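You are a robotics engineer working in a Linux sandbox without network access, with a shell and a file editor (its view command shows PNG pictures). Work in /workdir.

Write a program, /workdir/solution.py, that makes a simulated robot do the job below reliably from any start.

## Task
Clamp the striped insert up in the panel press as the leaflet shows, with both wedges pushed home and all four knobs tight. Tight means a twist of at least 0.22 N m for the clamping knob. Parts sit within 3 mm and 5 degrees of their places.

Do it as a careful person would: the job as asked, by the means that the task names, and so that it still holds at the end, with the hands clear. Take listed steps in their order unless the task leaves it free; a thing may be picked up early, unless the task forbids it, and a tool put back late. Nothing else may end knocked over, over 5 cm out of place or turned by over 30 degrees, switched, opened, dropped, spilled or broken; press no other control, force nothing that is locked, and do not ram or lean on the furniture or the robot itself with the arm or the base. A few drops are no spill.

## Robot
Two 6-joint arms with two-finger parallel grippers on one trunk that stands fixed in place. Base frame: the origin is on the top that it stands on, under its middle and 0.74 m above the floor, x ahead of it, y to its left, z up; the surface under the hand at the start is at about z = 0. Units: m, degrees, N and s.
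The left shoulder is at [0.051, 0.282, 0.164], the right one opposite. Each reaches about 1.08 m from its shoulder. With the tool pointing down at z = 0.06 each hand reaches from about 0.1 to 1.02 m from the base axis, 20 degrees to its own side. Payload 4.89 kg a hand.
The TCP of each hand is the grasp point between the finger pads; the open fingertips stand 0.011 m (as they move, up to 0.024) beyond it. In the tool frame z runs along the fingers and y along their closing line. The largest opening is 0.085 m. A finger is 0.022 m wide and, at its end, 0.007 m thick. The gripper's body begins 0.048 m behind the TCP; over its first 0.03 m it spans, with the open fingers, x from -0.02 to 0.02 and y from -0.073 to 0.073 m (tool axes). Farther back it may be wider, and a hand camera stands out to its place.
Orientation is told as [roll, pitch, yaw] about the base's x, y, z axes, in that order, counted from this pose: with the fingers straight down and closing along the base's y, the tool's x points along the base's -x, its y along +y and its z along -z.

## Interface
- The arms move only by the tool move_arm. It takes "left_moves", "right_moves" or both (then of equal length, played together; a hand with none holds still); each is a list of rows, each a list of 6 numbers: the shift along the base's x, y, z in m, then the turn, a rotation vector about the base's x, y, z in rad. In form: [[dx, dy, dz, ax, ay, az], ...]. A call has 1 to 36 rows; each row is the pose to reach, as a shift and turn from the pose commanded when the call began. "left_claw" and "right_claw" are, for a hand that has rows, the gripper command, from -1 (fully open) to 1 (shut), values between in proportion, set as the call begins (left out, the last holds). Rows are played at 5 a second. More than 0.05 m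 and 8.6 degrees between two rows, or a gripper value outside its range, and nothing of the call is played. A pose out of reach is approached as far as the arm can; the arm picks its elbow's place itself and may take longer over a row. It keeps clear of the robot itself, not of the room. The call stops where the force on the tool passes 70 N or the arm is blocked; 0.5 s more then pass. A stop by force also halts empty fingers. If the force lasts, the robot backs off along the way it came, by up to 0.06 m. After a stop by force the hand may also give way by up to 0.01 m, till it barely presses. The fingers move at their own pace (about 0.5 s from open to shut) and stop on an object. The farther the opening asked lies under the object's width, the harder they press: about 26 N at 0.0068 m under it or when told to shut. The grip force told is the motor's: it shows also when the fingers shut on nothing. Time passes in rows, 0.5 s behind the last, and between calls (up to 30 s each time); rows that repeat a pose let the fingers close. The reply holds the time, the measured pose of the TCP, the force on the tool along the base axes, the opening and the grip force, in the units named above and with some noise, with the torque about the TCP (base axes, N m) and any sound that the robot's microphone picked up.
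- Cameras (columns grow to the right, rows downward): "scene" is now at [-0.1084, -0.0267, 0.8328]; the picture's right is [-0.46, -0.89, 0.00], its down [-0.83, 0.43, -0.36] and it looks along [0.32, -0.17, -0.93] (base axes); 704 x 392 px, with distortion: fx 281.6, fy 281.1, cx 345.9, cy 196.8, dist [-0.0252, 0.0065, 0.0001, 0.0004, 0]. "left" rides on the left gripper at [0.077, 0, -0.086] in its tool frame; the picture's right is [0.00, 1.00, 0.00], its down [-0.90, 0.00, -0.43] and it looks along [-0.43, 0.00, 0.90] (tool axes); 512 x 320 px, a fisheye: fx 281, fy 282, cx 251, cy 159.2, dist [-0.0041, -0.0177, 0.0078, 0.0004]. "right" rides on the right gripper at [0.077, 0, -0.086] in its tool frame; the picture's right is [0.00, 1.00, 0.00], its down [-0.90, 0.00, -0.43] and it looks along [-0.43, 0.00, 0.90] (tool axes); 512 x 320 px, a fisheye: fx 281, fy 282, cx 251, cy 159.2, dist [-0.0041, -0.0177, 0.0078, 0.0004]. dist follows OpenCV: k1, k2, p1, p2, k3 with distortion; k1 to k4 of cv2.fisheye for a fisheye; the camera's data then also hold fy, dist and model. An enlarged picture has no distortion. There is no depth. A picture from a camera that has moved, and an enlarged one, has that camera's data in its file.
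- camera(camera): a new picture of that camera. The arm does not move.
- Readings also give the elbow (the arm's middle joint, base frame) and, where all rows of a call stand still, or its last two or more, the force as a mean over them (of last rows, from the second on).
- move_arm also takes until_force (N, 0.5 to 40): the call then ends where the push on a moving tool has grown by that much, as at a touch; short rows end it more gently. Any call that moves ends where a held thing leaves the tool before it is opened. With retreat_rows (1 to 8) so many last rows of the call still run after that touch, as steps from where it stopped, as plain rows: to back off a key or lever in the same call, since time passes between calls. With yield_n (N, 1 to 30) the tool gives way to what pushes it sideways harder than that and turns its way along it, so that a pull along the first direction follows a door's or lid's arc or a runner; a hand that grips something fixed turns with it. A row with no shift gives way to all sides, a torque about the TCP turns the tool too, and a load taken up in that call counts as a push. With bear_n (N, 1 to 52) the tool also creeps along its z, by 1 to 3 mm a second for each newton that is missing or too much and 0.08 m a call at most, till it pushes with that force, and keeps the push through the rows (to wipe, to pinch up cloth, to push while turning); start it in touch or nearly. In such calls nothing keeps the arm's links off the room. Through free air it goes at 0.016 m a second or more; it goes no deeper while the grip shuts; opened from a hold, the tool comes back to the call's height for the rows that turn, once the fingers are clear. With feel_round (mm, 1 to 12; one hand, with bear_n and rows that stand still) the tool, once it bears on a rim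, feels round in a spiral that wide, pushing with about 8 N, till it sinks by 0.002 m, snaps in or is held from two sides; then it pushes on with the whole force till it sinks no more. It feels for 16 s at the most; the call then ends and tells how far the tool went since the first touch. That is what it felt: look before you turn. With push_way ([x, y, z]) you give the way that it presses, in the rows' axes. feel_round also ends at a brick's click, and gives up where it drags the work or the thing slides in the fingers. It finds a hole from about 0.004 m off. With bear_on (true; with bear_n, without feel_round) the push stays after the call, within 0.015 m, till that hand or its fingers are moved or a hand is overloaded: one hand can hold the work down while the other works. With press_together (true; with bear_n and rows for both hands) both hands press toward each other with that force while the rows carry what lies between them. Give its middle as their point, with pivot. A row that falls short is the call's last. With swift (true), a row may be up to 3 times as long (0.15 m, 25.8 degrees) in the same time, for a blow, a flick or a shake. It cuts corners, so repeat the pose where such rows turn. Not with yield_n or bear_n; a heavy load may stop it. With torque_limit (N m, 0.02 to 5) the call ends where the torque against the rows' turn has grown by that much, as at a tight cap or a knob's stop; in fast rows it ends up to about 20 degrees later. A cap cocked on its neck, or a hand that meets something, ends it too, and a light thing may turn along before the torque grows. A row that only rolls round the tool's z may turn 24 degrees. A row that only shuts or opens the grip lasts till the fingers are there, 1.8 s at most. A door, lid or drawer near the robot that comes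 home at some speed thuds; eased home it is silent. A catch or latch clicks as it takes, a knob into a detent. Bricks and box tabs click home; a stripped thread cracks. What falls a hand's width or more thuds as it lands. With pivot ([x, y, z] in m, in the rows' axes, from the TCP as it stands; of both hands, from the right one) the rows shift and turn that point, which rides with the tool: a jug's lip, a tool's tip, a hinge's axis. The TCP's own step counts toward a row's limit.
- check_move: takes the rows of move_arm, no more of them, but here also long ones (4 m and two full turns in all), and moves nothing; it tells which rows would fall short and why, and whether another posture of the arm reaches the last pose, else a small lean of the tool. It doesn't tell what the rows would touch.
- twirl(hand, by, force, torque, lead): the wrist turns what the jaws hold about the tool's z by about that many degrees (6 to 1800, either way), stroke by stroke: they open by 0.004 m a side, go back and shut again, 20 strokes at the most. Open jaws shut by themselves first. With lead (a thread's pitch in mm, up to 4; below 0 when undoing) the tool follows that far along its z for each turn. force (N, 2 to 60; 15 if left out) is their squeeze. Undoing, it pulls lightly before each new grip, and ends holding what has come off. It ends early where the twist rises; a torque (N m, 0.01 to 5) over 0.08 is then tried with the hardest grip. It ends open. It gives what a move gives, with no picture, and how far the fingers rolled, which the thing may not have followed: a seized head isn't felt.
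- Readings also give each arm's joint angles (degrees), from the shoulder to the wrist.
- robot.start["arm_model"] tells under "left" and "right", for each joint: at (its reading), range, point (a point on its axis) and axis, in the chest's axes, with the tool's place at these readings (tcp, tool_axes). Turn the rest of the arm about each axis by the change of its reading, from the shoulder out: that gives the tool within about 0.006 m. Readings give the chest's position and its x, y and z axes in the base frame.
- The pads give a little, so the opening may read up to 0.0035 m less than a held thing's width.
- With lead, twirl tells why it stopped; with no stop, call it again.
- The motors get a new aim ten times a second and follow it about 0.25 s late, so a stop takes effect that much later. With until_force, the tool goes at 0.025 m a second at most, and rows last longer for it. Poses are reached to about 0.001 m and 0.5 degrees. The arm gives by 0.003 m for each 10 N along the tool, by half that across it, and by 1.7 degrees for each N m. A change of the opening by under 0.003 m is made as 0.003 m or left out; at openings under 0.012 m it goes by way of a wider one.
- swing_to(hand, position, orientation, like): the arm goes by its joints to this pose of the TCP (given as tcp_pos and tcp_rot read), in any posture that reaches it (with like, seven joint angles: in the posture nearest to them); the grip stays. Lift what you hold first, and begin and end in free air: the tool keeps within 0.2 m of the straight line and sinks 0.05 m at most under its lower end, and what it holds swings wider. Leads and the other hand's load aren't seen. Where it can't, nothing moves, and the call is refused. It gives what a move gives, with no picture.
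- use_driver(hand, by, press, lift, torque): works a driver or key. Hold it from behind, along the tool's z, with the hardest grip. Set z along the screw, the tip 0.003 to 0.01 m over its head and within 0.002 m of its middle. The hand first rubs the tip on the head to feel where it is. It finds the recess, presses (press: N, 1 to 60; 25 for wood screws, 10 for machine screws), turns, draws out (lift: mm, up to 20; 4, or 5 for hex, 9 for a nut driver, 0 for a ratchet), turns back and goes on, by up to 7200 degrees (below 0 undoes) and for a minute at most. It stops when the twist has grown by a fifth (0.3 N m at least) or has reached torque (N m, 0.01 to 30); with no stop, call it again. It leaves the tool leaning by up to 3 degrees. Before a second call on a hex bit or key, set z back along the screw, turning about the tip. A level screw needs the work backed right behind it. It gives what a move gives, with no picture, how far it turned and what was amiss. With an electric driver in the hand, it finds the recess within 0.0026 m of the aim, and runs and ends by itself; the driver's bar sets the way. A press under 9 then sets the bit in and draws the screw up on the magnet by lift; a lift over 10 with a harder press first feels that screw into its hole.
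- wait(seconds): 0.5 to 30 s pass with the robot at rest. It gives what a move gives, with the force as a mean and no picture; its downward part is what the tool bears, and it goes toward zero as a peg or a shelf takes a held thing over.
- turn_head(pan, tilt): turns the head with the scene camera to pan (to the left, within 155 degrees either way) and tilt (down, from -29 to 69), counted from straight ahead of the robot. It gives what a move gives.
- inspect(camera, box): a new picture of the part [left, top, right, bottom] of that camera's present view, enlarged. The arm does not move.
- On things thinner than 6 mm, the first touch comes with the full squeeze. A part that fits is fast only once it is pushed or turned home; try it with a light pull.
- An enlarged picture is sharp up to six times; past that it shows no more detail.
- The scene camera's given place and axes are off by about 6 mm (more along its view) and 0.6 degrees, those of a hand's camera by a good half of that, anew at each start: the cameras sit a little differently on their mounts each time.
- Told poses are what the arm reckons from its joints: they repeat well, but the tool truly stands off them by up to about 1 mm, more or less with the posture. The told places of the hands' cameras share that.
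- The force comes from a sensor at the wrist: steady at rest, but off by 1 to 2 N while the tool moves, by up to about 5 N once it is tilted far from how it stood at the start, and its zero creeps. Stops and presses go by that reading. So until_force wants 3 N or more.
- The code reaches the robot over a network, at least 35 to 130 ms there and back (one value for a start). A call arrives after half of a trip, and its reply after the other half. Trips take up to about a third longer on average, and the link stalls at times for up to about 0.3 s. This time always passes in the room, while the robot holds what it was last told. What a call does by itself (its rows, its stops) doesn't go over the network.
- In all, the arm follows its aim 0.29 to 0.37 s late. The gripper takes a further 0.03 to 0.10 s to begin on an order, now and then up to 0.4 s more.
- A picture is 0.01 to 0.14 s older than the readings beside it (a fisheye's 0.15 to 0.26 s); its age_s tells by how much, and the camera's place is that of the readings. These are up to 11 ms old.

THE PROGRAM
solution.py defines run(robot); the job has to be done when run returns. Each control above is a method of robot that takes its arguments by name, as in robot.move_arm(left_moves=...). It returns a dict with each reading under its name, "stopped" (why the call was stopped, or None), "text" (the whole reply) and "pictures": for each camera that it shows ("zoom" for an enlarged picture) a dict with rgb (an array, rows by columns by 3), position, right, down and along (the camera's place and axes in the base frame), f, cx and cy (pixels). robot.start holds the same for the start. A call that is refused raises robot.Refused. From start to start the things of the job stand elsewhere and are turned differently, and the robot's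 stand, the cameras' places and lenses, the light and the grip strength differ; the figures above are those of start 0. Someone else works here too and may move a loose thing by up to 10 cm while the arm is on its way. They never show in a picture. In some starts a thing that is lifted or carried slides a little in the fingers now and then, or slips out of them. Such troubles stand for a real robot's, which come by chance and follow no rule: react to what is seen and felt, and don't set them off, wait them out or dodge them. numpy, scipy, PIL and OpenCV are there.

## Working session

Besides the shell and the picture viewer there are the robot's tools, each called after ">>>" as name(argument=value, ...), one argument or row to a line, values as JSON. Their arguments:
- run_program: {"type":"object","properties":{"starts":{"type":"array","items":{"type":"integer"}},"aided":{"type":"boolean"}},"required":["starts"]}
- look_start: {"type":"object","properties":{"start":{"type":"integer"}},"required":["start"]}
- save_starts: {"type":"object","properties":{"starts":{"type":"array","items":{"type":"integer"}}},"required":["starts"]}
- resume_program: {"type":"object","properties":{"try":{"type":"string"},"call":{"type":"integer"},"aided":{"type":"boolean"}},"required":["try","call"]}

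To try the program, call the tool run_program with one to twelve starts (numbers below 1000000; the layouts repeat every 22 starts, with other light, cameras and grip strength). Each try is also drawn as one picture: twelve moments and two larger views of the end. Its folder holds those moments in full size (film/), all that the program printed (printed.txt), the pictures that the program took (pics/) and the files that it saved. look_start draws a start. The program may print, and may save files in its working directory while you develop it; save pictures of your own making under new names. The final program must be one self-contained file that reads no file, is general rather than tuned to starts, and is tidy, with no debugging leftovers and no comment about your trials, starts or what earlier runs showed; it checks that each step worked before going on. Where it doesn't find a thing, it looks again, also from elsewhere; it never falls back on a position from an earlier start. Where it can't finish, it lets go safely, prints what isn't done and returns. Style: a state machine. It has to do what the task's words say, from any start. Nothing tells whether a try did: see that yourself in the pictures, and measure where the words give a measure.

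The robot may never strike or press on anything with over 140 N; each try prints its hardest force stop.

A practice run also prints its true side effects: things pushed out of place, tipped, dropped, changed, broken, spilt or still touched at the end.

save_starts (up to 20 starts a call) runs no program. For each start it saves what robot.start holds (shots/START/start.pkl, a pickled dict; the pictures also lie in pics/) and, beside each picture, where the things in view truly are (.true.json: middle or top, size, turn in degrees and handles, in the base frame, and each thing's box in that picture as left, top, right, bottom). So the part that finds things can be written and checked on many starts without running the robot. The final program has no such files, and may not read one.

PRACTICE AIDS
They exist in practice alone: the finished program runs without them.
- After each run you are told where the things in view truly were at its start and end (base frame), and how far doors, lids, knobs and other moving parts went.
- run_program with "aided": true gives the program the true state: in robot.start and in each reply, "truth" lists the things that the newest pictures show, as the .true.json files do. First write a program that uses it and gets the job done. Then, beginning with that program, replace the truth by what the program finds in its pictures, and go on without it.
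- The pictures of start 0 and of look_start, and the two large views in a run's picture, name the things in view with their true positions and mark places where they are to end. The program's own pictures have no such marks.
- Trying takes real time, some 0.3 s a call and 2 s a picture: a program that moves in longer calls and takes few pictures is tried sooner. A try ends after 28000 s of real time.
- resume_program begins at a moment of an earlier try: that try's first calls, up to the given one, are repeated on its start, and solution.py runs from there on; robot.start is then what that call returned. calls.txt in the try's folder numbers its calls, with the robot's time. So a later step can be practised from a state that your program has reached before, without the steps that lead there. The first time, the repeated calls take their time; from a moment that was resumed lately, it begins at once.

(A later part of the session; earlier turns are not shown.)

```bash
cd /workdir && cat src/3_vision.py
```

```text
# ---------------------------------------------------------------- pictures

class View:
    """An enlarged picture. mount (shift in m, turn in degrees) corrects the camera's told place."""

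    def __init__(self, picture, mount=np.zeros(6), cover=()):
        self.rgb = np.asarray(picture["rgb"], np.float32)
        self.told_eye = np.array(picture["position"], float)
        self.told_axes = np.array([picture[name] for name in ("right", "down", "along")], float)
        self.focus = picture["f"]
        self.middle = np.array([picture["cx"], picture["cy"]], float)
        self.size = np.array(self.rgb.shape[1::-1])
        self.mount = np.array(mount, float)
        self.cover = list(cover)
        self.logs = np.log(cv2.GaussianBlur(self.rgb, (0, 0), 0.7) + 20)

    @property
    def eye(self):
        return self.told_eye + self.mount[:3] @ self.told_axes

    def within(self, frame, z=0.0, cover=()):
        """The same view told in a level frame at this height, with more things that cover."""
        view = copy.copy(self)
        view.told_eye = to_local(frame, self.told_eye) - [0, 0, z]
        view.told_axes = self.told_axes @ turn_z(frame[2])
        view.cover = [prism.placed(inverse(frame), -z) for prism in (*self.cover, *cover)]
        return view

    def project(self, points, mount=None):
        mount = self.mount if mount is None else mount
        local = (points - self.told_eye) @ self.told_axes.T - mount[:3]
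        local = local @ Rotation.from_rotvec(mount[3:], degrees=True).as_matrix().T
        return self.middle + self.focus * local[..., :2] / np.maximum(local[..., 2:], 1e-3)

    def shows(self, points, cover=(), border=4):
        pixels = self.project(points)
        seen = ((pixels > border) & (pixels < self.size - 1 - border)).all(-1)
        for prism in (*self.cover, *cover):
            seen[seen] = ~prism.hides(self.eye, points[seen])
        return seen

    def sample(self, image, pixels):
        pixels = np.clip(pixels, -9, 2000).astype(np.float32)
        return cv2.remap(image, pixels[..., 0], pixels[..., 1], cv2.INTER_LINEAR,
                         borderMode=cv2.BORDER_REPLICATE)


def posed(state, points):
    turn = Rotation.from_euler("ZYX", state[3:6], degrees=True).as_matrix()
    return points @ turn.T + state[:3]


class EdgeProbe:
    """Colour steps across a model's edges in one view, and how they move with the unknowns."""

    def __init__(self, view, edges, state, spread, cover, least_reach):
        points = posed(state, edges.points)
        normals = posed(state, edges.points + edges.normals) - points
        facing = ((view.eye - points) * normals).sum(1) / np.linalg.norm(view.eye - points, axis=1)
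        keep = view.shows(points, cover) & (~edges.lower | (facing > 0.035))
        model, normals = edges.points[keep], normals[keep]
        self.count, self.crease = len(model), (edges.upper & (facing > 0.035))[keep]
        if not self.count:
            return
        pixels = view.project(points[keep], state[6:])
        tangent = view.project(points[keep] + 1e-4 * np.cross([0, 0, 1], normals), state[6:]) - pixels
        tangent /= np.linalg.norm(tangent, axis=1)[:, None]
        across = tangent[:, ::-1] * [-1, 1]
        self.rates = np.zeros((self.count, 12))
        for k in np.flatnonzero(spread):
            moved = state + 1e-5 * np.eye(12)[k]
            self.rates[:, k] = ((view.project(posed(moved, model), moved[6:]) - pixels) * across).sum(1) / 1e-5
        reach = min(90.0, least_reach + 1.5 * np.linalg.norm(self.rates * spread, axis=1).max())
        self.half = math.ceil(2 * reach)
        offsets = np.arange(-self.half, self.half + 1) / 2
        line = pixels[:, None] + offsets[:, None] * across[:, None]
        profile = sum(view.sample(view.logs, line + t * tangent[:, None]) for t in (-1.5, 0, 1.5)) / 3
        self.steps = np.linalg.norm(ndimage.gaussian_filter1d(profile, 1.6, axis=1, order=1), axis=2) * 2
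        self.fitting = 1.0
        if edges.plain:
            within = view.project(points[keep] - 0.003 * normals, state[6:])
            colour = np.median(view.sample(view.logs, within[None])[0], axis=0)
            off = view.sample(view.logs, line - 2.5 * across[:, None]) - colour
            light = off.mean(2)
            self.fitting = 1 / (1 + ((off - light[..., None]) ** 2).sum(2) / 0.09 ** 2 + (light / 0.8) ** 2)

    def merit(self, changes, blur):
        """How well each of these changes of the unknowns lays the edges on steps."""
        steps = ndimage.gaussian_filter1d(np.minimum(self.steps, 0.08) * self.fitting, max(2 * blur, 0.5), axis=1)
        index = np.clip(np.rint(2 * changes @ self.rates.T).astype(int) + self.half, 0, 2 * self.half)
        return steps[np.arange(self.count), index].sum(1)

    def nearest(self):
        """Offset to the step that goes with each point, and whether there is one."""
        steps = self.steps * np.sqrt(self.fitting)
        offsets = np.arange(1 - self.half, self.half) / 2
        peaks = (steps[:, 1:-1] >= steps[:, :-2]) & (steps[:, 1:-1] > steps[:, 2:])
        best = (peaks * steps[:, 1:-1] / (1 + (offsets / 1.5) ** 2)).argmax(1)
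        a, b, c = (steps[np.arange(self.count), best + k] for k in range(3))
        found = (b > 0.018) & (b >= a) & (b > c)
        return offsets[best] + 0.25 * (a - c) / np.minimum(a - 2 * b + c, -1e-6) * found, found


@dataclass
class Fit:
    state: np.ndarray
    mount: np.ndarray
    support: float
    count: int

    @property
    def frame(self):
        return self.state[[0, 1, 3]]

    def holds(self, support=0.6, count=30):
        return self.support >= support and self.count >= count


def fit_edges(views, edges, state, spread, cover=(), mount_spread=np.zeros(6), search=True):
    """Lay a model's edges on the pictures: a random search within the spread, then least squares."""
    spread = np.r_[spread, mount_spread].astype(float)
    first = np.r_[state, views[0].mount].astype(float)
    state, free = first.copy(), spread > 0
    chance = np.random.default_rng(0)

    def probes(share, least_reach):
        made = (EdgeProbe(view, edges, state, spread * share, cover, least_reach) for view in views)
        return [probe for probe in made if probe.count]

    for share in (1.0, 0.6, 0.35, 0.2, 0.1) if search else ():
        changes = chance.normal(size=(2500, 12)) * spread * share
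        changes[0] = 0
        found = probes(share, 4)
        if found:
            blur = np.median(np.linalg.norm(found[0].rates * spread * share, axis=1)) / 4
            state = state + changes[sum(probe.merit(changes, blur) for probe in found).argmax()]
    support, count = 0.0, 0
    for scale in (2.0, 1.5, 1.0, 0.7, 0.7):
        found = probes(1e-3, 2.5 + scale)
        if not found:
            break
        rates = np.vstack([probe.rates for probe in found])[:, free] * spread[free]
        offsets, valid = (np.concatenate(x) for x in zip(*(probe.nearest() for probe in found)))
        change, strayed = np.zeros(free.sum()), (state - first)[free] / spread[free]
        for _ in range(4):
            weights = 0.5 * valid / (1 + ((offsets - rates @ change) / scale) ** 2) ** 2
            change = np.linalg.solve((rates.T * weights) @ rates + np.eye(len(change)),
                                     rates.T @ (weights * offsets) - strayed)
        state[free] += change * spread[free]
        met = valid & (abs(offsets - rates @ change) < 1.3)
        count = int((met | ~np.concatenate([probe.crease for probe in found])).sum())
        support = met.sum() / max(count, 1)
    return Fit(state[:6], state[6:], support, count)


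class Plan:
    """The bench from above, put together from views, on a grid that runs along the base's x and y."""

    def __init__(self, views, low, high, cell, z=0.013, cover=()):
        self.low, self.cell = np.array(low, float), cell
        axes = [np.arange(a, b, cell) for a, b in zip(low, high)]
        self.xy = np.stack(np.meshgrid(*axes, indexing="ij"), -1)
        points = np.insert(self.xy, 2, z, axis=2)
        shape = self.xy.shape[:2]
        self.rgb, self.bench = np.ones((*shape, 3), np.float32), np.ones((*shape, 3), np.float32)
        best = np.zeros(shape)
        for view in views:
            pixels = view.project(points)
            seen = view.shows(points.reshape(-1, 3), cover, border=2).reshape(shape)
            if seen.sum() < 200:
                continue
            rgb = view.sample(cv2.GaussianBlur(view.rgb, (0, 0), 0.7), pixels) + 4
            depth = np.minimum(pixels, view.size - pixels).min(-1) * seen
            take = depth > best
            self.rgb[take], self.bench[take], best[take] = rgb[take], self.bench_colour(rgb[seen]), depth[take]
        self.known = best > 0

    @staticmethod
    def bench_colour(colours):
        """The commonest grey that is neither white nor black."""
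        grey = colours[(colours.max(1) < 1.3 * colours.min(1)) & (colours[:, 1] > 45) & (colours[:, 1] < 235)]
        if len(grey) < 50:
            return np.median(colours, axis=0)
        shade = np.percentile(grey[:, 1], 25)
        return np.median(grey[abs(np.log(grey[:, 1] / shade)) < 0.25], axis=0)

    @staticmethod
    def tints(rgb):
        logs = np.log(rgb)
        return np.stack([logs[..., 0] - logs[..., 1], logs[..., 1] - logs[..., 2], logs[..., 1]], -1)

    @property
    def tint(self):
        return self.tints(self.rgb) - self.tints(self.bench)

    @property
    def white(self):
        tint = self.tint
        return ((tint[..., 2] > 0.25) & (abs(tint[..., :2]).max(-1) < 0.17) & self.known).astype(np.float32)

    def match(self, values, layers, yaws):
        """The best score and level frame of a pattern that is painted in layers (outline, value)."""
        half = math.ceil(np.linalg.norm(layers[0][0], axis=1).max() / self.cell)
        best = (-np.inf, None)
        for yaw in yaws:
            pattern = np.zeros((2 * half + 1, 2 * half + 1), np.float32)
            for outline, value in layers:
                corners = to_world((0, 0, yaw), outline)[:, ::-1] / self.cell + half
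                cv2.fillPoly(pattern, [np.rint(corners * 16).astype(np.int32)], value, shift=4)
            pattern[pattern != 0] -= pattern[pattern != 0].mean()
            score = cv2.filter2D(values, -1, 2 * pattern / abs(pattern).sum(), borderType=cv2.BORDER_CONSTANT)
            cell = np.unravel_index(score.argmax(), score.shape)
            if score[cell] > best[0]:
                best = (score[cell], np.array([*self.xy[cell], yaw]))
        return best

    def likeness(self, tint):
        """From -0.5 to 0.5: how much each cell has this tint, in any light; 0 where unseen."""
        red_green, green_blue, green = tint
        seen, miss = self.tints(self.rgb), np.inf
        slack = np.array([0.04 + 0.17 * abs(red_green), 0.035 + 0.15 * abs(green_blue) + 0.04 * abs(red_green), 0.17])
        for light in (-0.3, -0.1, 0.12):
            gain = np.exp(np.array([green + red_green, green, green - green_blue]) + light)
            expected = self.tints(np.minimum(self.bench * gain.astype(np.float32), 259))
            miss = np.minimum(miss, (((seen - expected) / slack) ** 2).sum(-1))
        return ((1 / (1 + (miss / 5) ** 2) - 0.5) * self.known).astype(np.float32)

    def inside(self, outline, margin=0.0):
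        mask = np.zeros(self.known.shape, np.uint8)
        corners = np.rint((outline - self.low)[:, ::-1] / self.cell).astype(np.int32)
        cv2.fillPoly(mask, [corners], 1)
        if margin:
            cv2.polylines(mask, [corners], True, 1, 2 * round(margin / self.cell) + 1)
        return mask > 0

    def peaks(self, score, least, apart, count):
        """The cells of the highest scores, some way apart."""
        score, found = score.copy(), []
        while len(found) < count and score.max() > least:
            cell = np.unravel_index(score.argmax(), score.shape)
            found.append(cell)
            score[np.linalg.norm(self.xy - self.xy[cell], axis=-1) < apart] = -np.inf
        return found

    def rectangles(self, values, length, width, yaws):
        """For each cell: how well a rectangle there stands out from its four sides, and its yaw."""
        rows, columns = values.shape
        side = int(np.hypot(rows, columns)) | 1
        long, wide, band = (max(1, round(v / self.cell)) | 1 for v in (length, width, 0.005))
        gap = round(0.002 / self.cell)
        best, best_yaw = np.full(values.shape, -1, np.float32), np.zeros(values.shape)
        for yaw in yaws:
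            turn = cv2.getRotationMatrix2D(((columns - 1) / 2, (rows - 1) / 2), -yaw, 1)
            turn[:, 2] += (side - columns) / 2, (side - rows) / 2
            image = cv2.warpAffine(values, turn, (side, side))
            flank, end = cv2.blur(image, (band, long)), cv2.blur(image, (wide, band))
            out, ahead = (wide + band) // 2 + gap, (long + band) // 2 + gap
            flanks = [np.roll(flank, s * out, axis=1) for s in (1, -1)]
            ends = [np.roll(end, s * ahead, axis=0) for s in (1, -1)]
            inner = cv2.blur(image, (wide, long))
            score = inner - 0.5 * np.maximum(flanks[0] + flanks[1], ends[0] + ends[1])
            score = np.where(inner > 0, 0.7 * score + 0.6 * inner, -1)
            score = cv2.warpAffine(score, turn, (columns, rows), flags=cv2.WARP_INVERSE_MAP | cv2.INTER_LINEAR)
            better = score > best
            best[better], best_yaw[better] = score[better], yaw
        return best, best_yaw

    def band_mean(self, values, inner, outer):
        half = math.ceil(outer / self.cell)
        radius = np.hypot(*np.mgrid[-half:half + 1, -half:half + 1]) * self.cell
        kernel = ((radius >= inner) & (radius <= outer)).astype(np.float32)
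        return cv2.filter2D(values.astype(np.float32), -1, kernel / kernel.sum())

    def roundness(self, radius):
        """For each cell: the share of a circle round it on which the colour steps along the radius."""
        logs = cv2.GaussianBlur(np.log(self.rgb + 16), (0, 0), 0.7)
        slopes = [np.gradient(logs, axis=k) for k in (0, 1)]
        valid = ndimage.binary_erosion(self.known, iterations=2)
        total = np.zeros(self.known.shape, np.float32)
        for c, s in ring(1.0, 16):
            radial = np.linalg.norm(c * slopes[0] + s * slopes[1], axis=2)
            sideways = np.linalg.norm(c * slopes[1] - s * slopes[0], axis=2)
            step = (np.clip((radial - sideways) / 0.08, 0, 1) * valid).astype(np.float32)
            shift = np.float32([[1, 0, -s * radius / self.cell], [0, 1, -c * radius / self.cell]])
            total += cv2.warpAffine(step, shift, total.shape[::-1])
        return total / 16


def sharpest(views, part):
    """The view that shows most of the part."""
    points = posed(part.state, part.kind.edges.points)
    return max(views, key=lambda view: view.shows(points).mean() + 1e-5 * view.focus)


def refine(views, part, cover=(), slack=0.003, lift=0.0):
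    """The part as its edges place it; its score is the share of them that are there."""
    kind = part.kind
    turn = {WASHER: 0.0, KNOB: 12.0, WEDGE: 4.0}.get(kind, 1.5)
    fits = []
    for flip in {WEDGE: (0, 180), KNOB: (0, 20, 40)}.get(kind, (0,)):
        state = part.state + [0, 0, 0, flip, 0, 0]
        fits.append(fit_edges(views, kind.edges, state, [slack, slack, lift, turn, 0, 0], cover))
    fit = max(fits, key=lambda f: f.support)
    return Part(kind, fit.frame, fit.state[2], fit.support * min(1.0, 3.5 * fit.count / len(kind.edges.points)))


def find_parts(views, kinds, low, high, cover, z=0.0):
    """The likely parts of these kinds between two corners of the bench, best first."""
    parts = []
    plan = Plan(views, low, high, 0.002, z + 0.014, cover)
    for kind in kinds:
        if kind.tint is not None:
            values = plan.likeness(kind.tint)
            for other in parts:
                values[plan.inside(other.body.outline, 0.002)] *= 0.0 if other.kind is CAUL else 1.0
            width, step = (0.015, 10) if kind is WEDGE else (kind.width, 3)
            score, yaws = plan.rectangles(values, kind.length, width, np.arange(0, 180, step))
            rough = [Part(kind, np.array([*plan.xy[c], yaws[c]]), z, score[c])
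                     for c in plan.peaks(score, 0.4, 0.025, kind.count + 4)]
        else:
            rests = z + (RAIL_TOP if kind is WASHER and not z else 0.0)
            fine = Plan(views, low, high, 0.001, rests + kind.height, cover)
            if kind is WASHER:
                score = 0.6 * fine.roundness(0.012) + 0.4 * fine.roundness(0.00425)
            else:
                light = fine.tint[..., 2]
                plain = (light < 0.15) & (abs(fine.tint[..., :2]).max(-1) < 0.13) & fine.known
                score = fine.roundness(0.005) * fine.band_mean(plain, 0.008, 0.014) ** 2
            rough = [Part(kind, np.array([*fine.xy[c], 0.0]), rests, score[c])
                     for c in fine.peaks(score, 0.55, 0.02, kind.count + 2)]
        for guess in rough:
            part = refine([sharpest(views, guess)], guess, cover)
            fresh = all(not overlap(part, other) for other in parts)
            if part.score > (0.35 if kind is KNOB else 0.5) and part.distance(guess.frame) < 0.012 and fresh:
                part.score = (part.score + guess.score) / 2
                parts.append(part)
    return sorted(parts, key=lambda p: -p.score)


def fit_held(view, load, slack):
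    """The fit of a part in the hand, from a view told in the hand's level frame."""
    kind, state = load.kind, load.state
    if kind.tint is None:
        return fit_edges([view], kind.edges, state, [slack, 0.0007, 0.5 * slack, 8.0 * (kind is KNOB), 0, 0])
    along = np.arange(-0.016, -0.125, -0.0002)
    lanes = np.array([-0.009, -0.008, 0.008, 0.009]) if kind is CAUL else np.linspace(-0.002, 0.002, 4)
    lines = np.array([[(x, state[1] + y, load.z + kind.height) for x in along] for y in lanes])
    colours = view.sample(view.logs, view.project(lines)).mean(0)
    ends = np.flatnonzero(np.linalg.norm(colours[8:] - colours[:-8], axis=1) > 0.16)
    if len(ends) and not (kind is WEDGE and abs(wrap(state[3])) > 90):
        state[0] = along[ends[0] + 7] + kind.length / 2
    turn = 3.0 if kind is WEDGE else 0.7
    return fit_edges([view], kind.edges, state, [0.0008, 0.0007, min(slack, 0.002), turn, 2.0, 0])


def overlap(one, other):
    """Whether two findings claim much of the same spot."""
    a, b = (np.float32(1000 * part.body.outline) for part in (one, other))
    return cv2.intersectConvexConvex(a, b)[0] > 0.3 * min(cv2.contourArea(a), cv2.contourArea(b))


def find_press(views):
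    """The fit of the press, found as a white plate with the fence and the blocks on it, or None."""
    plan = Plan(views, (-0.05, -0.45), (0.7, 0.45), 0.003, FENCE_TOP - 0.005)
    layers = [(PLATE * 1.15, -1.0), (PLATE, 1.0), *((prism.outline, -3.0) for prism in PRESS_BODY[1:6])]
    x, y, yaw = plan.match(plan.white, layers, range(-180, 180, 3))[1]
    fit = fit_edges(views, PRESS_EDGES, [x, y, 0, yaw, 0, 0], [0.004, 0.004, 0.007, 1.5, 0, 0])
    return fit if fit.holds(0.55, 200) else None


def find_leaflet(views, press):
    """The level frame in the middle of the leaflet's foot, x to its back, or None."""
    plan = Plan([view.within(press) for view in views], (0.13, -0.55), (0.42, 0.55), 0.003, 0.0)
    half = LEAFLET_WIDTH / 2
    layers = [(box(-0.008, 0.06, -half - 0.06, half + 0.06), -1.0), (box(0.0, 0.06, -half, half), 1.0)]
    score, frame = plan.match(plan.white, layers, range(-30, 31, 2))
    foot = Edges(plain=False).add(box(0.0, 0.1, -half, half), 0.0)
    foot.keep(foot.normals[:, 0] < -0.5)
    frame = compose(press, frame)
    fit = fit_edges([view.within(frame) for view in views], foot, np.zeros(6), [0.003, 0, 0, 1.0, 0, 0])
    return compose(frame, fit.frame) if score > 0.45 else None


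def find_back_edge(views, press):
    """How far behind the press the bench's wooden edge runs; a wall may rise from there."""
    plan = Plan([view.within(press) for view in views], (0.26, -0.6), (0.7, 0.6), 0.003, 0.0)
    wooden_share = (plan.tint[..., :2].sum(-1) > 0.3).mean(1)
    return plan.xy[wooden_share.argmax() if wooden_share.max() > 0.3 else -1, 0, 0]
```

```bash
cd /workdir && cat src/4_plan.py dev/debug.py dev/thaw.py dev/lib.py
```

```text
# ---------------------------------------------------------------- room to move

class Room:
    """What stands in the way, as points on the tops of things."""

    def __init__(self, points):
        self.points = points

    def near(self, point, radius):
        return Room(self.points[np.linalg.norm(self.points[:, :2] - point[:2], axis=1) < radius])

    def clearance(self, pose, boxes, enough=0.02):
        """The least distance from these boxes of a hand at this pose to anything."""
        points = self.points[self.points[:, 2] > pose[2] + boxes[:, 4].min() - enough]
        x, y = to_local(level(pose), points[:, :2]).T
        y, z = abs(y), points[:, 2] - pose[2]
        least = enough
        for x0, x1, y0, y1, underside in boxes:
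            close = (x > x0 - least) & (x < x1 + least) & (y < y1 + least) & (z > underside - least)
            if close.any():
                gaps = [np.maximum(x0 - x[close], x[close] - x1), np.maximum(y0 - y[close], y[close] - y1),
                        underside - z[close]]
                least = min(least, float(np.linalg.norm(np.maximum(gaps, 0), axis=0).min()))
        return least


def part_box(part):
    """A part as a box in the frame in which it is given."""
    x, y = part.body.outline.T
    return np.array([(x.min(), x.max(), 0.0, abs(y).max(), part.z)])


@dataclass
class Grip:
    """A way to take a part. load is the part in the hand's level frame, with its height from the TCP."""
    pose: np.ndarray
    opening: float
    load: Part
    margin: float
    cost: float


def holds(kind):
    """Places of the hand in a part's frame, each with a cost. They keep a part's end under the camera."""
    if kind.tint is None:
        return [((0.0, 0.0, yaw), 0.0) for yaw in range(0, 360, 60 if kind is KNOB else 15)]
    if kind is WEDGE:
        return [((0.023, 0.0, 0.0), 0.0), ((0.023, 0.0, 180.0), 1.5)]
    least = kind.length / 2 - 0.074 - (0.015 if kind is CAUL else 0.0)
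    return [(compose((0, 0, flip), (-least - more, 0, 0)), 40 * more)
            for flip in (0.0, 180.0) for more in (0.0, 0.008, 0.016, 0.024)]


def grips_on(part, room):
    """The grips for which there is room, best first."""
    kind, grips = part.kind, []
    room = room.near(part.frame, kind.length / 2 + 0.13)
    depth = {BAR: 0.007, WEDGE: 0.009, CAUL: 0.014, KNOB: 0.012, WASHER: 0.006}.get(kind, 0.010)
    if kind is WASHER and part.z < RAIL_TOP / 2:
        depth = 0.0027
    for place, cost in holds(kind):
        frame, span = compose(part.frame, place), kind.span(place[0])
        z = part.z + kind.height - depth + tip_length(span)
        load = Part(kind, relative(frame, part.frame), part.z - z)
        options = []
        for play in (0.007, 0.0045, 0.003, 0.002):
            pose, opening = pose_at(frame, z), span + 2 * play
            margin = min(0.7 * play, room.clearance(pose, hand_boxes(opening)))
            options.append(Grip(pose, opening, load, margin, cost + 1000 * (0.005 - margin)))
        grips.append(max(options, key=lambda grip: grip.margin))
    return sorted((grip for grip in grips if grip.margin > 0.0013), key=lambda grip: grip.cost)


def drags_for(part, room):
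    """Ways to draw a hemmed-in part clear with the fingertips on its top: pose, opening and shift."""
    kind, drags = part.kind, []
    room = room.near(part.frame, kind.length / 2 + 0.2)
    opening = max(0.0, 0.4 * kind.length - 0.016)
    z = part.z + kind.height + tip_length(opening)
    body = part_box(Part(kind, np.zeros(3), 0.0))
    tightest = min(0.003, room.clearance(pose_at(part.frame, part.z + 0.003), body))
    for way in ring(1.0, 8) @ turn_z(part.frame[2])[:2, :2].T:
        best = None
        for length in np.arange(0.003, 0.06, 0.003):
            moved = Part(kind, part.frame + [*(way * length), 0], part.z)
            if room.clearance(pose_at(moved.frame, part.z + 0.003), body) < tightest - 1e-4:
                break
            grips = grips_on(moved, room)
            if grips and (best is None or grips[0].cost + 100 * length < best[0]):
                best = (grips[0].cost + 100 * length, way * length)
            if best and length > np.linalg.norm(best[1]) + 0.007:
                break
        for turn, aside in itertools.product((90.0, -90.0), (0.0, 0.005, -0.005)) if best else ():
            pose = pose_at(compose(part.frame, (0.0, aside, turn)), z)
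            margin = min(room.clearance(pose + [*(best[1] * share), 0, 0], hand_boxes(opening), 0.005)
                         for share in (0.0, 0.5, 1.0))
            if margin > 0.002:
                drags.append((best[0] + 100 * abs(aside) - 500 * margin, pose, opening, best[1]))
    return [drag[1:] for drag in sorted(drags, key=lambda drag: drag[0])]


def routes(arm, goal, boxes, room):
    """Clear paths to a pose, up, across and down: the lowest first."""
    start, goal = arm.aim, arm.unwound(goal)
    for height in (0.115, 0.135, 0.165, 0.21, 0.3):
        a, b = (np.array([p[0], p[1], max(p[2], height), p[3]]) for p in (start, goal))
        needed = min(0.012, *(0.9 * room.clearance(p, boxes) for p in (a, b)))
        count = 2 + int(max(np.linalg.norm(b[:3] - a[:3]) / 0.015, abs(b[3] - a[3]) / 6))
        for across in (np.linspace(a, b, count + 1)[1:], np.array(arm.arc(a, b, count))):
            if all(room.clearance(p, boxes) >= max(needed, 0.004) and arm.clear_of_itself(p, boxes)
                   for p in across):
                yield [a, *across[::-math.ceil(count / 30)][::-1], goal]




# ---- development only: logging
import pickle, time, traceback
np.set_printoptions(precision=4, suppress=True, linewidth=170)
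_log = open("log.txt", "w")
def log(*a):
    print(*a, file=_log, flush=True)
_print = print
def print(*a, **k):
    if "file" in k: return _print(*a, **k)
    _print(*a, file=_log, flush=True)
    if ": " in str(a[0]) and "over its seat" not in str(a[0]): _print(*a)
_fit = fit_edges
def fit_edges(views, edges, state, spread, *a, **k):
    f = _fit(views, edges, state, spread, *a, **k)
    import sys
    who = sys._getframe(1).f_code.co_name
    if who != "refine":
        log("   fit", who, "d", np.round((f.state - np.array(state)) * [1e3, 1e3, 1e3, 1, 1, 1], 2), "sup", round(f.support, 2), f.count, *([np.round(f.mount * [1e3, 1e3, 1e3, 1, 1, 1], 2)] if k.get("mount_spread") else []))
    return f
CALLS = [0]
class Counted:
    def __init__(self, robot): self._r = robot
    def __getattr__(self, name):
        v = getattr(self._r, name)
        if name in ("start", "Refused"): return v
        def call(*a, **k):
            CALLS[0] += 1
            r = v(*a, **k)
            if name == "check_move":
                bad = [r[x] for x in r if "short" in x]
                if bad: log("   #", CALLS[0], "check", str(bad)[:90])
            elif name == "inspect": log("   #", CALLS[0], "inspect", k)
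            elif name in ("twirl",) or "feel_round" in k: log("   #", CALLS[0], name, {x: y for x, y in k.items() if "moves" not in x}, {x: y for x, y in r.items() if not x.startswith(("left_", "right_", "chest", "head", "text", "pictures", "truth"))})
            return r
        return call
_send = Arm.send
def send(self, path, opening=None, **o):
    ok = _send(self, path, opening, **o)
    log("   #", CALLS[0], self.hand[0], len(path), np.round(path[-1], 4), "" if opening is None else round(opening, 4), o or "", "err", np.round((self.position - path[-1][:3]) * 1e3, 1), "F", self.force, "w", self.width, self.reply["stopped"] or "", self.reply.get("sound", ""))
    return ok
Arm.send = send
_look = Arm.look
def look(self, points):
    v = _look(self, points)
    w = copy.copy(v); w.logs = None; w.rgb = v.rgb.astype(np.uint8); w.cover = [(p.outline, p.foot, p.top) for p in v.cover]
    j = JOB[0]
    pickle.dump(dict(view=vars(w), pose=self.pose, width=self.width, press=j.press, load=None if j.load is None else (j.load.kind.name, j.load.frame, j.load.z),
                     seated=[(p.kind.name, p.frame, p.z) for p in j.seated], loose=[(p.kind.name, p.frame, p.z) for p in j.loose]), open(f"look_{CALLS[0]}.pkl", "wb"))
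    return v
Arm.look = look
JOB = [None]
_init = Job.__init__
def init(self, robot):
    JOB[0] = self; _init(self, robot)
Job.__init__ = init
def freeze(o, memo=None):
    memo = {} if memo is None else memo
    if id(o) in memo: return ("@ref", memo[id(o)][0])
    if isinstance(o, Kind): return ("@kind", o.name)
    if isinstance(o, Counted): return ("@robot",)
    if type(o).__name__ in ("Job", "Arm", "Part", "Prism", "Step", "Grip", "Room", "Fit", "Load"):
        memo[id(o)] = (len(memo), o)
        return ("@obj", type(o).__name__, memo[id(o)][0], {k: freeze(v, memo) for k, v in vars(o).items()})
    if isinstance(o, (list, tuple)): return ("@seq", type(o).__name__, [freeze(v, memo) for v in o])
    if isinstance(o, dict): return ("@dict", [(freeze(k, memo), freeze(np.zeros((*v.shape[:2], 0)) if k == "rgb" else v, memo)) for k, v in o.items() if k not in ("pictures", "text", "truth")])
    if isinstance(o, np.ndarray): return ("@arr", o.shape, o.astype(np.float32 if o.size > 1000 else float).tobytes())
    if isinstance(o, np.generic): return o.item()
    if callable(o): return None
    return o
def _wrap(name):
    f = getattr(Job, name)
    def g(self):
        log("==", name, self.steps[0].home.kind.name if self.steps else "", "call", CALLS[0], "t", round(self.arm.reply["t"]), "cpu", round(time.process_time()))
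        with open(f"state_{CALLS[0]}_{name}.pkl", "wb") as fh: pickle.dump(freeze(self), fh)
        return f(self)
    g.__name__ = name
    setattr(Job, name, g)
for _n, _f in list(vars(Job).items()):
    if hasattr(_f, '__code__') and _f.__code__.co_argcount == 1 and _n not in ("run",): _wrap(_n)
_run = run
def run(robot):
    try: _run(Counted(robot))
    except Exception:
        log(traceback.format_exc()); raise

def thaw(o, robot=None, memo=None):
    memo = {} if memo is None else memo
    if not isinstance(o, tuple): return o
    t = lambda v: thaw(v, robot, memo)
    if o[0] == "@ref": return memo[o[1]]
    if o[0] == "@kind": return {k.name: k for k in KINDS}[o[1]]
    if o[0] == "@robot": return robot
    if o[0] == "@obj":
        x = object.__new__(globals()[o[1]]); memo[o[2]] = x
        for k, v in o[3].items(): setattr(x, k, t(v))
        return x
    if o[0] == "@seq": return {"list": list, "tuple": tuple}[o[1]](t(v) for v in o[2])
    if o[0] == "@dict": return {t(k): t(v) for k, v in o[1]}
    if o[0] == "@arr": return np.frombuffer(o[2], np.float32 if np.prod(o[1]) > 1000 else float).astype(float).reshape(o[1])
import glob,sys,time
sys.path.insert(0,'/workdir/dev');sys.path.insert(0,'/workdir')
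from u import load,truth,rect,tri,onz
from PIL import Image
exec(''.join(open(f).read() for f in sorted(glob.glob('/workdir/src/*.py'))))
np.set_printoptions(precision=4,suppress=True,linewidth=170)
def draw(view,edges,state,im=None,col=(0,255,0)):
    if im is None: im=view.rgb.astype(np.uint8).copy()
    for a in view.project(posed(state,edges.points[~edges.lower])):
        if abs(a).max()<2000: cv2.circle(im,(int(round(a[0])),int(round(a[1]))),0,col,-1)
    return im
import pickle
KN={k.name:k for k in KINDS}
def getlook(f):
    L=pickle.load(open(f,'rb')); v=View.__new__(View); v.__dict__.update(L['view'])
    v.rgb=v.rgb.astype(np.float32); v.logs=np.log(cv2.GaussianBlur(v.rgb,(0,0),0.7)+20); v.cover=[Prism(*c) for c in v.cover]
    L['view']=v
    if L['load']: L['load']=Part(KN[L['load'][0]],*L['load'][1:])
    for k in ('seated','loose'): L[k]=[Part(KN[p[0]],*p[1:]) for p in L[k]]
    return L
def draw2(view,edges,state,im=None,col=(0,255,0)):
    if im is None: im=view.rgb.astype(np.uint8).copy()
    P=posed(state,edges.points); n=posed(state,edges.points+edges.normals)-P
    k=view.shows(P)&(~edges.lower|(((view.eye-P)*n).sum(1)>.003))
    for a in view.project(P[k]): cv2.circle(im,(int(round(a[0])),int(round(a[1]))),1,col,-1)
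    return im
exec(open('/workdir/dev/thaw.py').read())
def getstate(f): return thaw(pickle.load(open(f,'rb')))
```

```bash
cd /workdir && sed -n 1,270p src/5_job.py
```

```text
# ---------------------------------------------------------------- the job

@dataclass(eq=False)
class Step:
    """A part's place in the press, and where it is set down before it is pushed there."""
    home: Part
    landing: np.ndarray


def leaflet_steps():
    steps, edge = [], FENCE_X
    for kind in (MAPLE, WALNUT, PADAUK, WALNUT, MAPLE, BAR):
        home = np.array([edge - kind.width / 2, 0.0, 90.0])
        steps.append(Step(Part(kind, home, PLATE_TOP), home - [0.0088 if kind is BAR else 0.018, 0, 0]))
        edge -= kind.width
    for side in (-1, 1):
        home = np.array([edge - 0.0075, side * 0.064, side * 94.09])
        steps.append(Step(Part(WEDGE, home, PLATE_TOP), home + [-0.0023, side * 0.033, 0]))
    caul_z = PLATE_TOP + MAPLE.height
    seats = [Part(CAUL, np.array([0.0, y, 0.0]), caul_z) for y in (-STUD_Y, STUD_Y)]
    for kind, z in ((WASHER, caul_z + CAUL.height), (KNOB, caul_z + CAUL.height + WASHER.height)):
        seats += [Part(kind, np.array([*stud, 0.0]), z) for stud in STUDS]
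    return steps + [Step(seat, seat.frame) for seat in seats]


class Cell:
    """The two arms and what is known of the bench."""

    def __init__(self, robot):
        self.robot = robot
        self.arms = [Arm(robot, hand) for hand in HANDS]
        self.press = None
        self.fixed = np.vstack([prism.roof() for prism in POST]
                               + [Prism(ring(0.085, 16, arm.base), 0.0, 0.25).roof() for arm in self.arms])
        self.shades = []
        self.loose = []
        self.seated = []
        self.load = None

    # -- what is where

    def bodies(self, without=None, loose=None):
        """The press, what sits in it and the loose parts."""
        parts = [*(self.loose if loose is None else loose),
                 *(part.placed(self.press) for part in self.seated if part is not without)]
        return [prism.placed(self.press) for prism in PRESS_BODY] + [p.body for p in parts if p is not without]

    def room(self, without=None):
        return Room(np.vstack([self.fixed, *(prism.roof() for prism in self.bodies(without))]))

    def boxes(self, opening=None):
        boxes = hand_boxes(self.arm.width if opening is None else opening)
        return boxes if self.load is None else np.vstack([boxes, part_box(self.load)])

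    # -- moving about

    def park(self, arm):
        if arm.parked:
            return
        high = np.array([arm.aim[0], arm.aim[1], 0.38, arm.aim[3]])
        ready = arm.raised(np.clip(arm.side * arm.heading(high)[0], -15, 160), 0.38)
        if not arm.follow([high, *arm.arc(high, ready), *arm.arc(ready, arm.raised(160, 0.45))]):
            raise Trouble(f"the {arm.hand} arm was stopped on its way aside")
        arm.parked = True

    def use(self, arm):
        """Make this the working arm, with the other one out of its way."""
        for other in self.arms:
            if other is not arm:
                self.park(other)
        if arm.parked and not arm.follow(arm.arc(arm.aim, arm.raised(-15, 0.38))):
            raise Trouble(f"the {arm.hand} arm was stopped on its way to the bench")
        arm.parked, self.arm = False, arm
        if arm.press is not None:
            self.press = arm.press

    def route(self, goal, then=None, opening=None):
        """A path to the goal that the arm can follow, and on to a second pose; None if there is none."""
        arm = self.arm
        beyond = [] if then is None else [arm.unwound(then)]
        if any(abs(arm.roll(pose)) > ROLL_LIMIT for pose in (goal, *beyond)):
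            return None
        for path in itertools.islice(routes(arm, goal, self.boxes(opening), self.room()), 5):
            if not arm.shortfall(path + beyond):
                return path
        return None

    def travel(self, path, opening=None):
        if path is None:
            raise Trouble("no clear way leads there")
        if not self.arm.follow(path, step=0.045 if self.load is None else 0.035, hold=2, opening=opening):
            raise Trouble(f"the arm was stopped on its way: {self.arm.reply['stopped']}")

    def shift(self, pose, **options):
        if not self.arm.line(pose, **options):
            raise Trouble(f"the hand was stopped: {self.arm.reply['stopped']}")

    def height(self, z):
        """The present aim at another height."""
        return pose_at(level(self.arm.aim), z)

    def lower(self, z, force=6.0, step=0.004):
        """Go down to this height or to a touch; how far above it the hand ends."""
        self.arm.line(self.height(z), step=step, until_force=force)
        return self.arm.position[2] - z

    def grip(self, opening):
        """Set the opening and wait for the fingers."""
        self.arm.send([self.arm.aim] * 3, opening)

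    # -- looking

    def overview(self):
        for arm in self.arms:
            self.park(arm)
        self.robot.turn_head(pan=0, tilt=62)
        boxes = [[u - 125, v - 69, u + 125, v + 69] for u in (235, 465) for v in (160, 285)]
        return [View(self.robot.inspect(camera="scene", box=b)["pictures"]["zoom"]) for b in boxes]

    def calibrate(self, arm):
        """Find the press with this hand's camera from several sides, and with it the camera's true mount."""
        self.use(arm)
        corners = to_world(self.press, np.insert(PLATE, 2, FENCE_TOP, axis=1))
        views = []
        for x, y, z, yaw in ((0.0, 0.06, 0.24, 0), (0.0, -0.09, 0.18, 0), (0.0, -0.02, 0.16, -90),
                             (-0.03, 0.0, 0.16, -170), (0.03, 0.03, 0.14, 80)):
            path = self.route(pose_at(compose(self.press, (x, arm.side * y, arm.side * yaw)), z))
            if path:
                self.travel(path, FULL_OPENING)
                views.append(arm.look(corners))
        if len(views) < 3:
            raise Trouble("the press can't be looked at from enough sides")
        state = [*self.press[:2], 0.0, self.press[2], 0.0, 0.0]
        rough = fit_edges(views[:1], PRESS_EDGES, state, [0.012, 0.012, 0.004, 1.0, 0, 0])
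        fit = fit_edges(views, PRESS_EDGES, rough.state * [1, 1, 0, 1, 0, 0], [0.004, 0.004, 0, 0.6, 0, 0],
                        mount_spread=[0.003] * 3 + [0.4] * 3)
        if not fit.holds(0.7, 500):
            raise Trouble("the hand's camera doesn't make out the press")
        arm.mount, arm.press = fit.mount, fit.frame
        self.press = arm.press

    def map_fixtures(self, views, seen_press):
        """Note the leaflet, the wall and the arms' feet."""
        leaflet, back = find_leaflet(views, seen_press), find_back_edge(views, seen_press)
        wall = np.array([(back + 0.005, y, 1.0) for y in np.arange(-0.8, 0.8, 0.01)])
        self.fixed = np.vstack([self.fixed, to_world(self.press, wall)])
        self.shades = [Prism(box(back, 1.0, -1.0, 1.0), 0.0, 0.001).placed(self.press), *POST[:2],
                       *(Prism(ring(0.08, 12, arm.base), 0.0, 0.1) for arm in self.arms)]
        if leaflet is not None:
            leaflet = compose(self.press, relative(seen_press, leaflet))
            self.fixed = np.vstack([self.fixed, to_world(leaflet, LEAFLET_POINTS)])
            self.shades.append(LEAFLET_SHADE.placed(leaflet))

    def map_parts(self, views, seen, wanted):
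        """Find the loose parts in the overview, after laying its press on the one that the hands saw."""
        offset = compose(seen.frame, inverse(self.press))
        views = [view.within(offset, seen.state[2]) for view in views]
        self.loose = []
        kinds = [kind for kind in KINDS if kind in wanted]
        found = find_parts(views, kinds, (-0.12, -0.62), (0.75, 0.62), self.bodies() + self.shades)
        for kind in kinds:
            self.loose += [part for part in found if part.kind is kind][:wanted.count(kind)]

    def map_rail(self):
        """The washers lie on a rail: its ridge runs along the line that most of them are on."""
        spots = np.array([part.frame[:2] for part in self.loose if part.kind is WASHER])
        lines = [np.array([*a, math.degrees(math.atan2(*(b - a)[::-1]))])
                 for a, b in itertools.combinations(spots, 2)]
        if lines:
            line = min(lines, key=lambda f: np.minimum(abs(to_local(f, spots)[:, 1]), 0.01).sum())
            along = to_local(line, spots)[:, 0]
            ridge = Prism(box(along.min() - 0.04, along.max() + 0.04, -0.004, 0.004), 0.0, RAIL_TOP)
            self.fixed = np.vstack([self.fixed, ridge.placed(line).roof()])

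    def locate(self, part):
        """Look for the part under the hand, and note it and its neighbours where they are. None if it's gone."""
        reach = part.kind.length / 2 + 0.035
        view = self.arm.look(np.insert(ring(reach, 12, part.frame[:2]), 2, part.z + 0.01, axis=1))
        self.loose.remove(part)
        cover = [prism.placed(self.press) for prism in PRESS_BODY] + self.shades
        found = find_parts([view], [part.kind], part.frame[:2] - reach - 0.02, part.frame[:2] + reach + 0.02, cover)
        found = [p for p in found if p.score > 0.65 and p.distance(part.frame) < 0.03]
        if not found:
            return None
        part = min(found, key=lambda p: p.distance(part.frame))
        for index, other in enumerate(self.loose):
            if Room(other.body.roof()).clearance(pose_at(part.frame, 0), part_box(Part(part.kind, np.zeros(3))), 0.035) < 0.035:
                seen = refine([view], other, [*cover, part.body], 0.004)
                if seen.score > 0.6:
                    self.loose[index] = seen
        self.loose.append(part)
        return part

    def measure_load(self, slack):
        """Look at the part in the hand and at the press under it; the press's frame as seen."""
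        arm, load = self.arm, self.load
        frame, z = level(arm.pose), arm.position[2]
        near, reach = load.body.outline[:, 0].min(), load.kind.width / 2 + 0.015 + slack
        window = box(max(near - 0.02 - slack, -0.11), 0.02, -reach, reach)
        view = arm.look(to_world(frame, np.insert(window, 2, z + load.z + load.kind.height, axis=1)))
        held = fit_held(view.within(frame, z), load, slack)
        if not held.holds(0.55, 20):
            raise Trouble(f"the {load.kind.name} doesn't show in the hand as it should")
        self.load = Part(load.kind, held.frame, held.state[2], held.support, held.state[4])
        cover = [part.placed(self.press).body for part in self.seated] + [self.load.placed(frame, z).body]
        press = fit_edges([view.within(self.press, 0.0, cover)], PRESS_EDGES, np.zeros(6),
                          [0.0006, 0.0006, 0, 0.1, 0, 0], search=False)
        return compose(self.press, press.frame) if press.holds(0.55, 12) else self.press

    def inspect_seat(self, part, slack=0.002):
        """The fit, in the press's frame, of a part that should sit there; None if it doesn't show."""
        kind = part.kind
        corners = posed(part.placed(self.press).state, kind.edges.points)
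        view = self.arm.look(np.vstack([corners + [dx, dy, 0] for dx, dy in ring(0.015, 4)]))
        taller = [other for other in self.seated if other.body.top > part.body.top + 0.001]
        view = view.within(self.press, 0.0, [other.placed(self.press).body for other in taller])
        view.cover += PRESS_BODY[1:]
        turn = {WASHER: 0.0, KNOB: 20.0}.get(kind, 0.7)
        fit = fit_edges([view], kind.edges, part.state, [slack, slack, slack, turn, 1.0 if kind.tint else 0, 0])
        return fit if fit.holds(0.55, 25) else None

    def scan(self, kind, point, wanted):
        """Look down on this spot from higher up, and note the parts of this kind there."""
        arm = self.arm
        poses = (np.array([*point[:2], 0.24, arm.aim[3] + turn]) for turn in (0, 90, -90, 180))
        poses = [np.array([*arm.point_at(arm.heading(p)[0], max(0.26, arm.heading(p)[1])), *p[2:]]) for p in poses]
        self.travel(next(filter(None, (self.route(p, opening=FULL_OPENING) for p in poses)), None), FULL_OPENING)
        reach = 0.12 + kind.length / 2
        view = arm.look(np.insert(ring(reach, 12, point[:2]), 2, 0.0, axis=1))
        others = [part for part in self.loose if part.kind is not kind]
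        cover = self.bodies(loose=others) + self.shades
        found = find_parts([view], [kind], point[:2] - reach, point[:2] + reach, cover)
        found = [part for part in found if part.score > 0.65]
        kept = [part for part in self.loose if part.kind is kind and not any(overlap(part, p) for p in found)]
        self.loose = others + (found + kept)[:wanted]


class Job(Cell):
    """The state machine. Each state is a method that returns the next one."""

    def __init__(self, robot):
        super().__init__(robot)
        self.steps = leaflet_steps()
        self.part = None
        self.lost_at = None
        self.troubles = 0

    def run(self, state):
        while state is not None:
            try:
                state = state()
            except (Trouble, self.robot.Refused) as trouble:
                print(f"{state.__name__}: {trouble}")
                self.troubles += 1
                state = self.recover if self.troubles < 4 else None

    def recover(self):
        """Get the hand up and find out what it holds."""
        arm = self.arm
        arm.wait()
        arm.resync()
        if self.load is not None and arm.width < self.load.kind.span(0) - 0.006:
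            self.load = None
        if self.load is not None:
            return None
        self.lost_at = arm.aim[:2].copy()
        if self.part in self.loose:
            self.lost_at = self.part.frame[:2]
            self.loose.remove(self.part)
```

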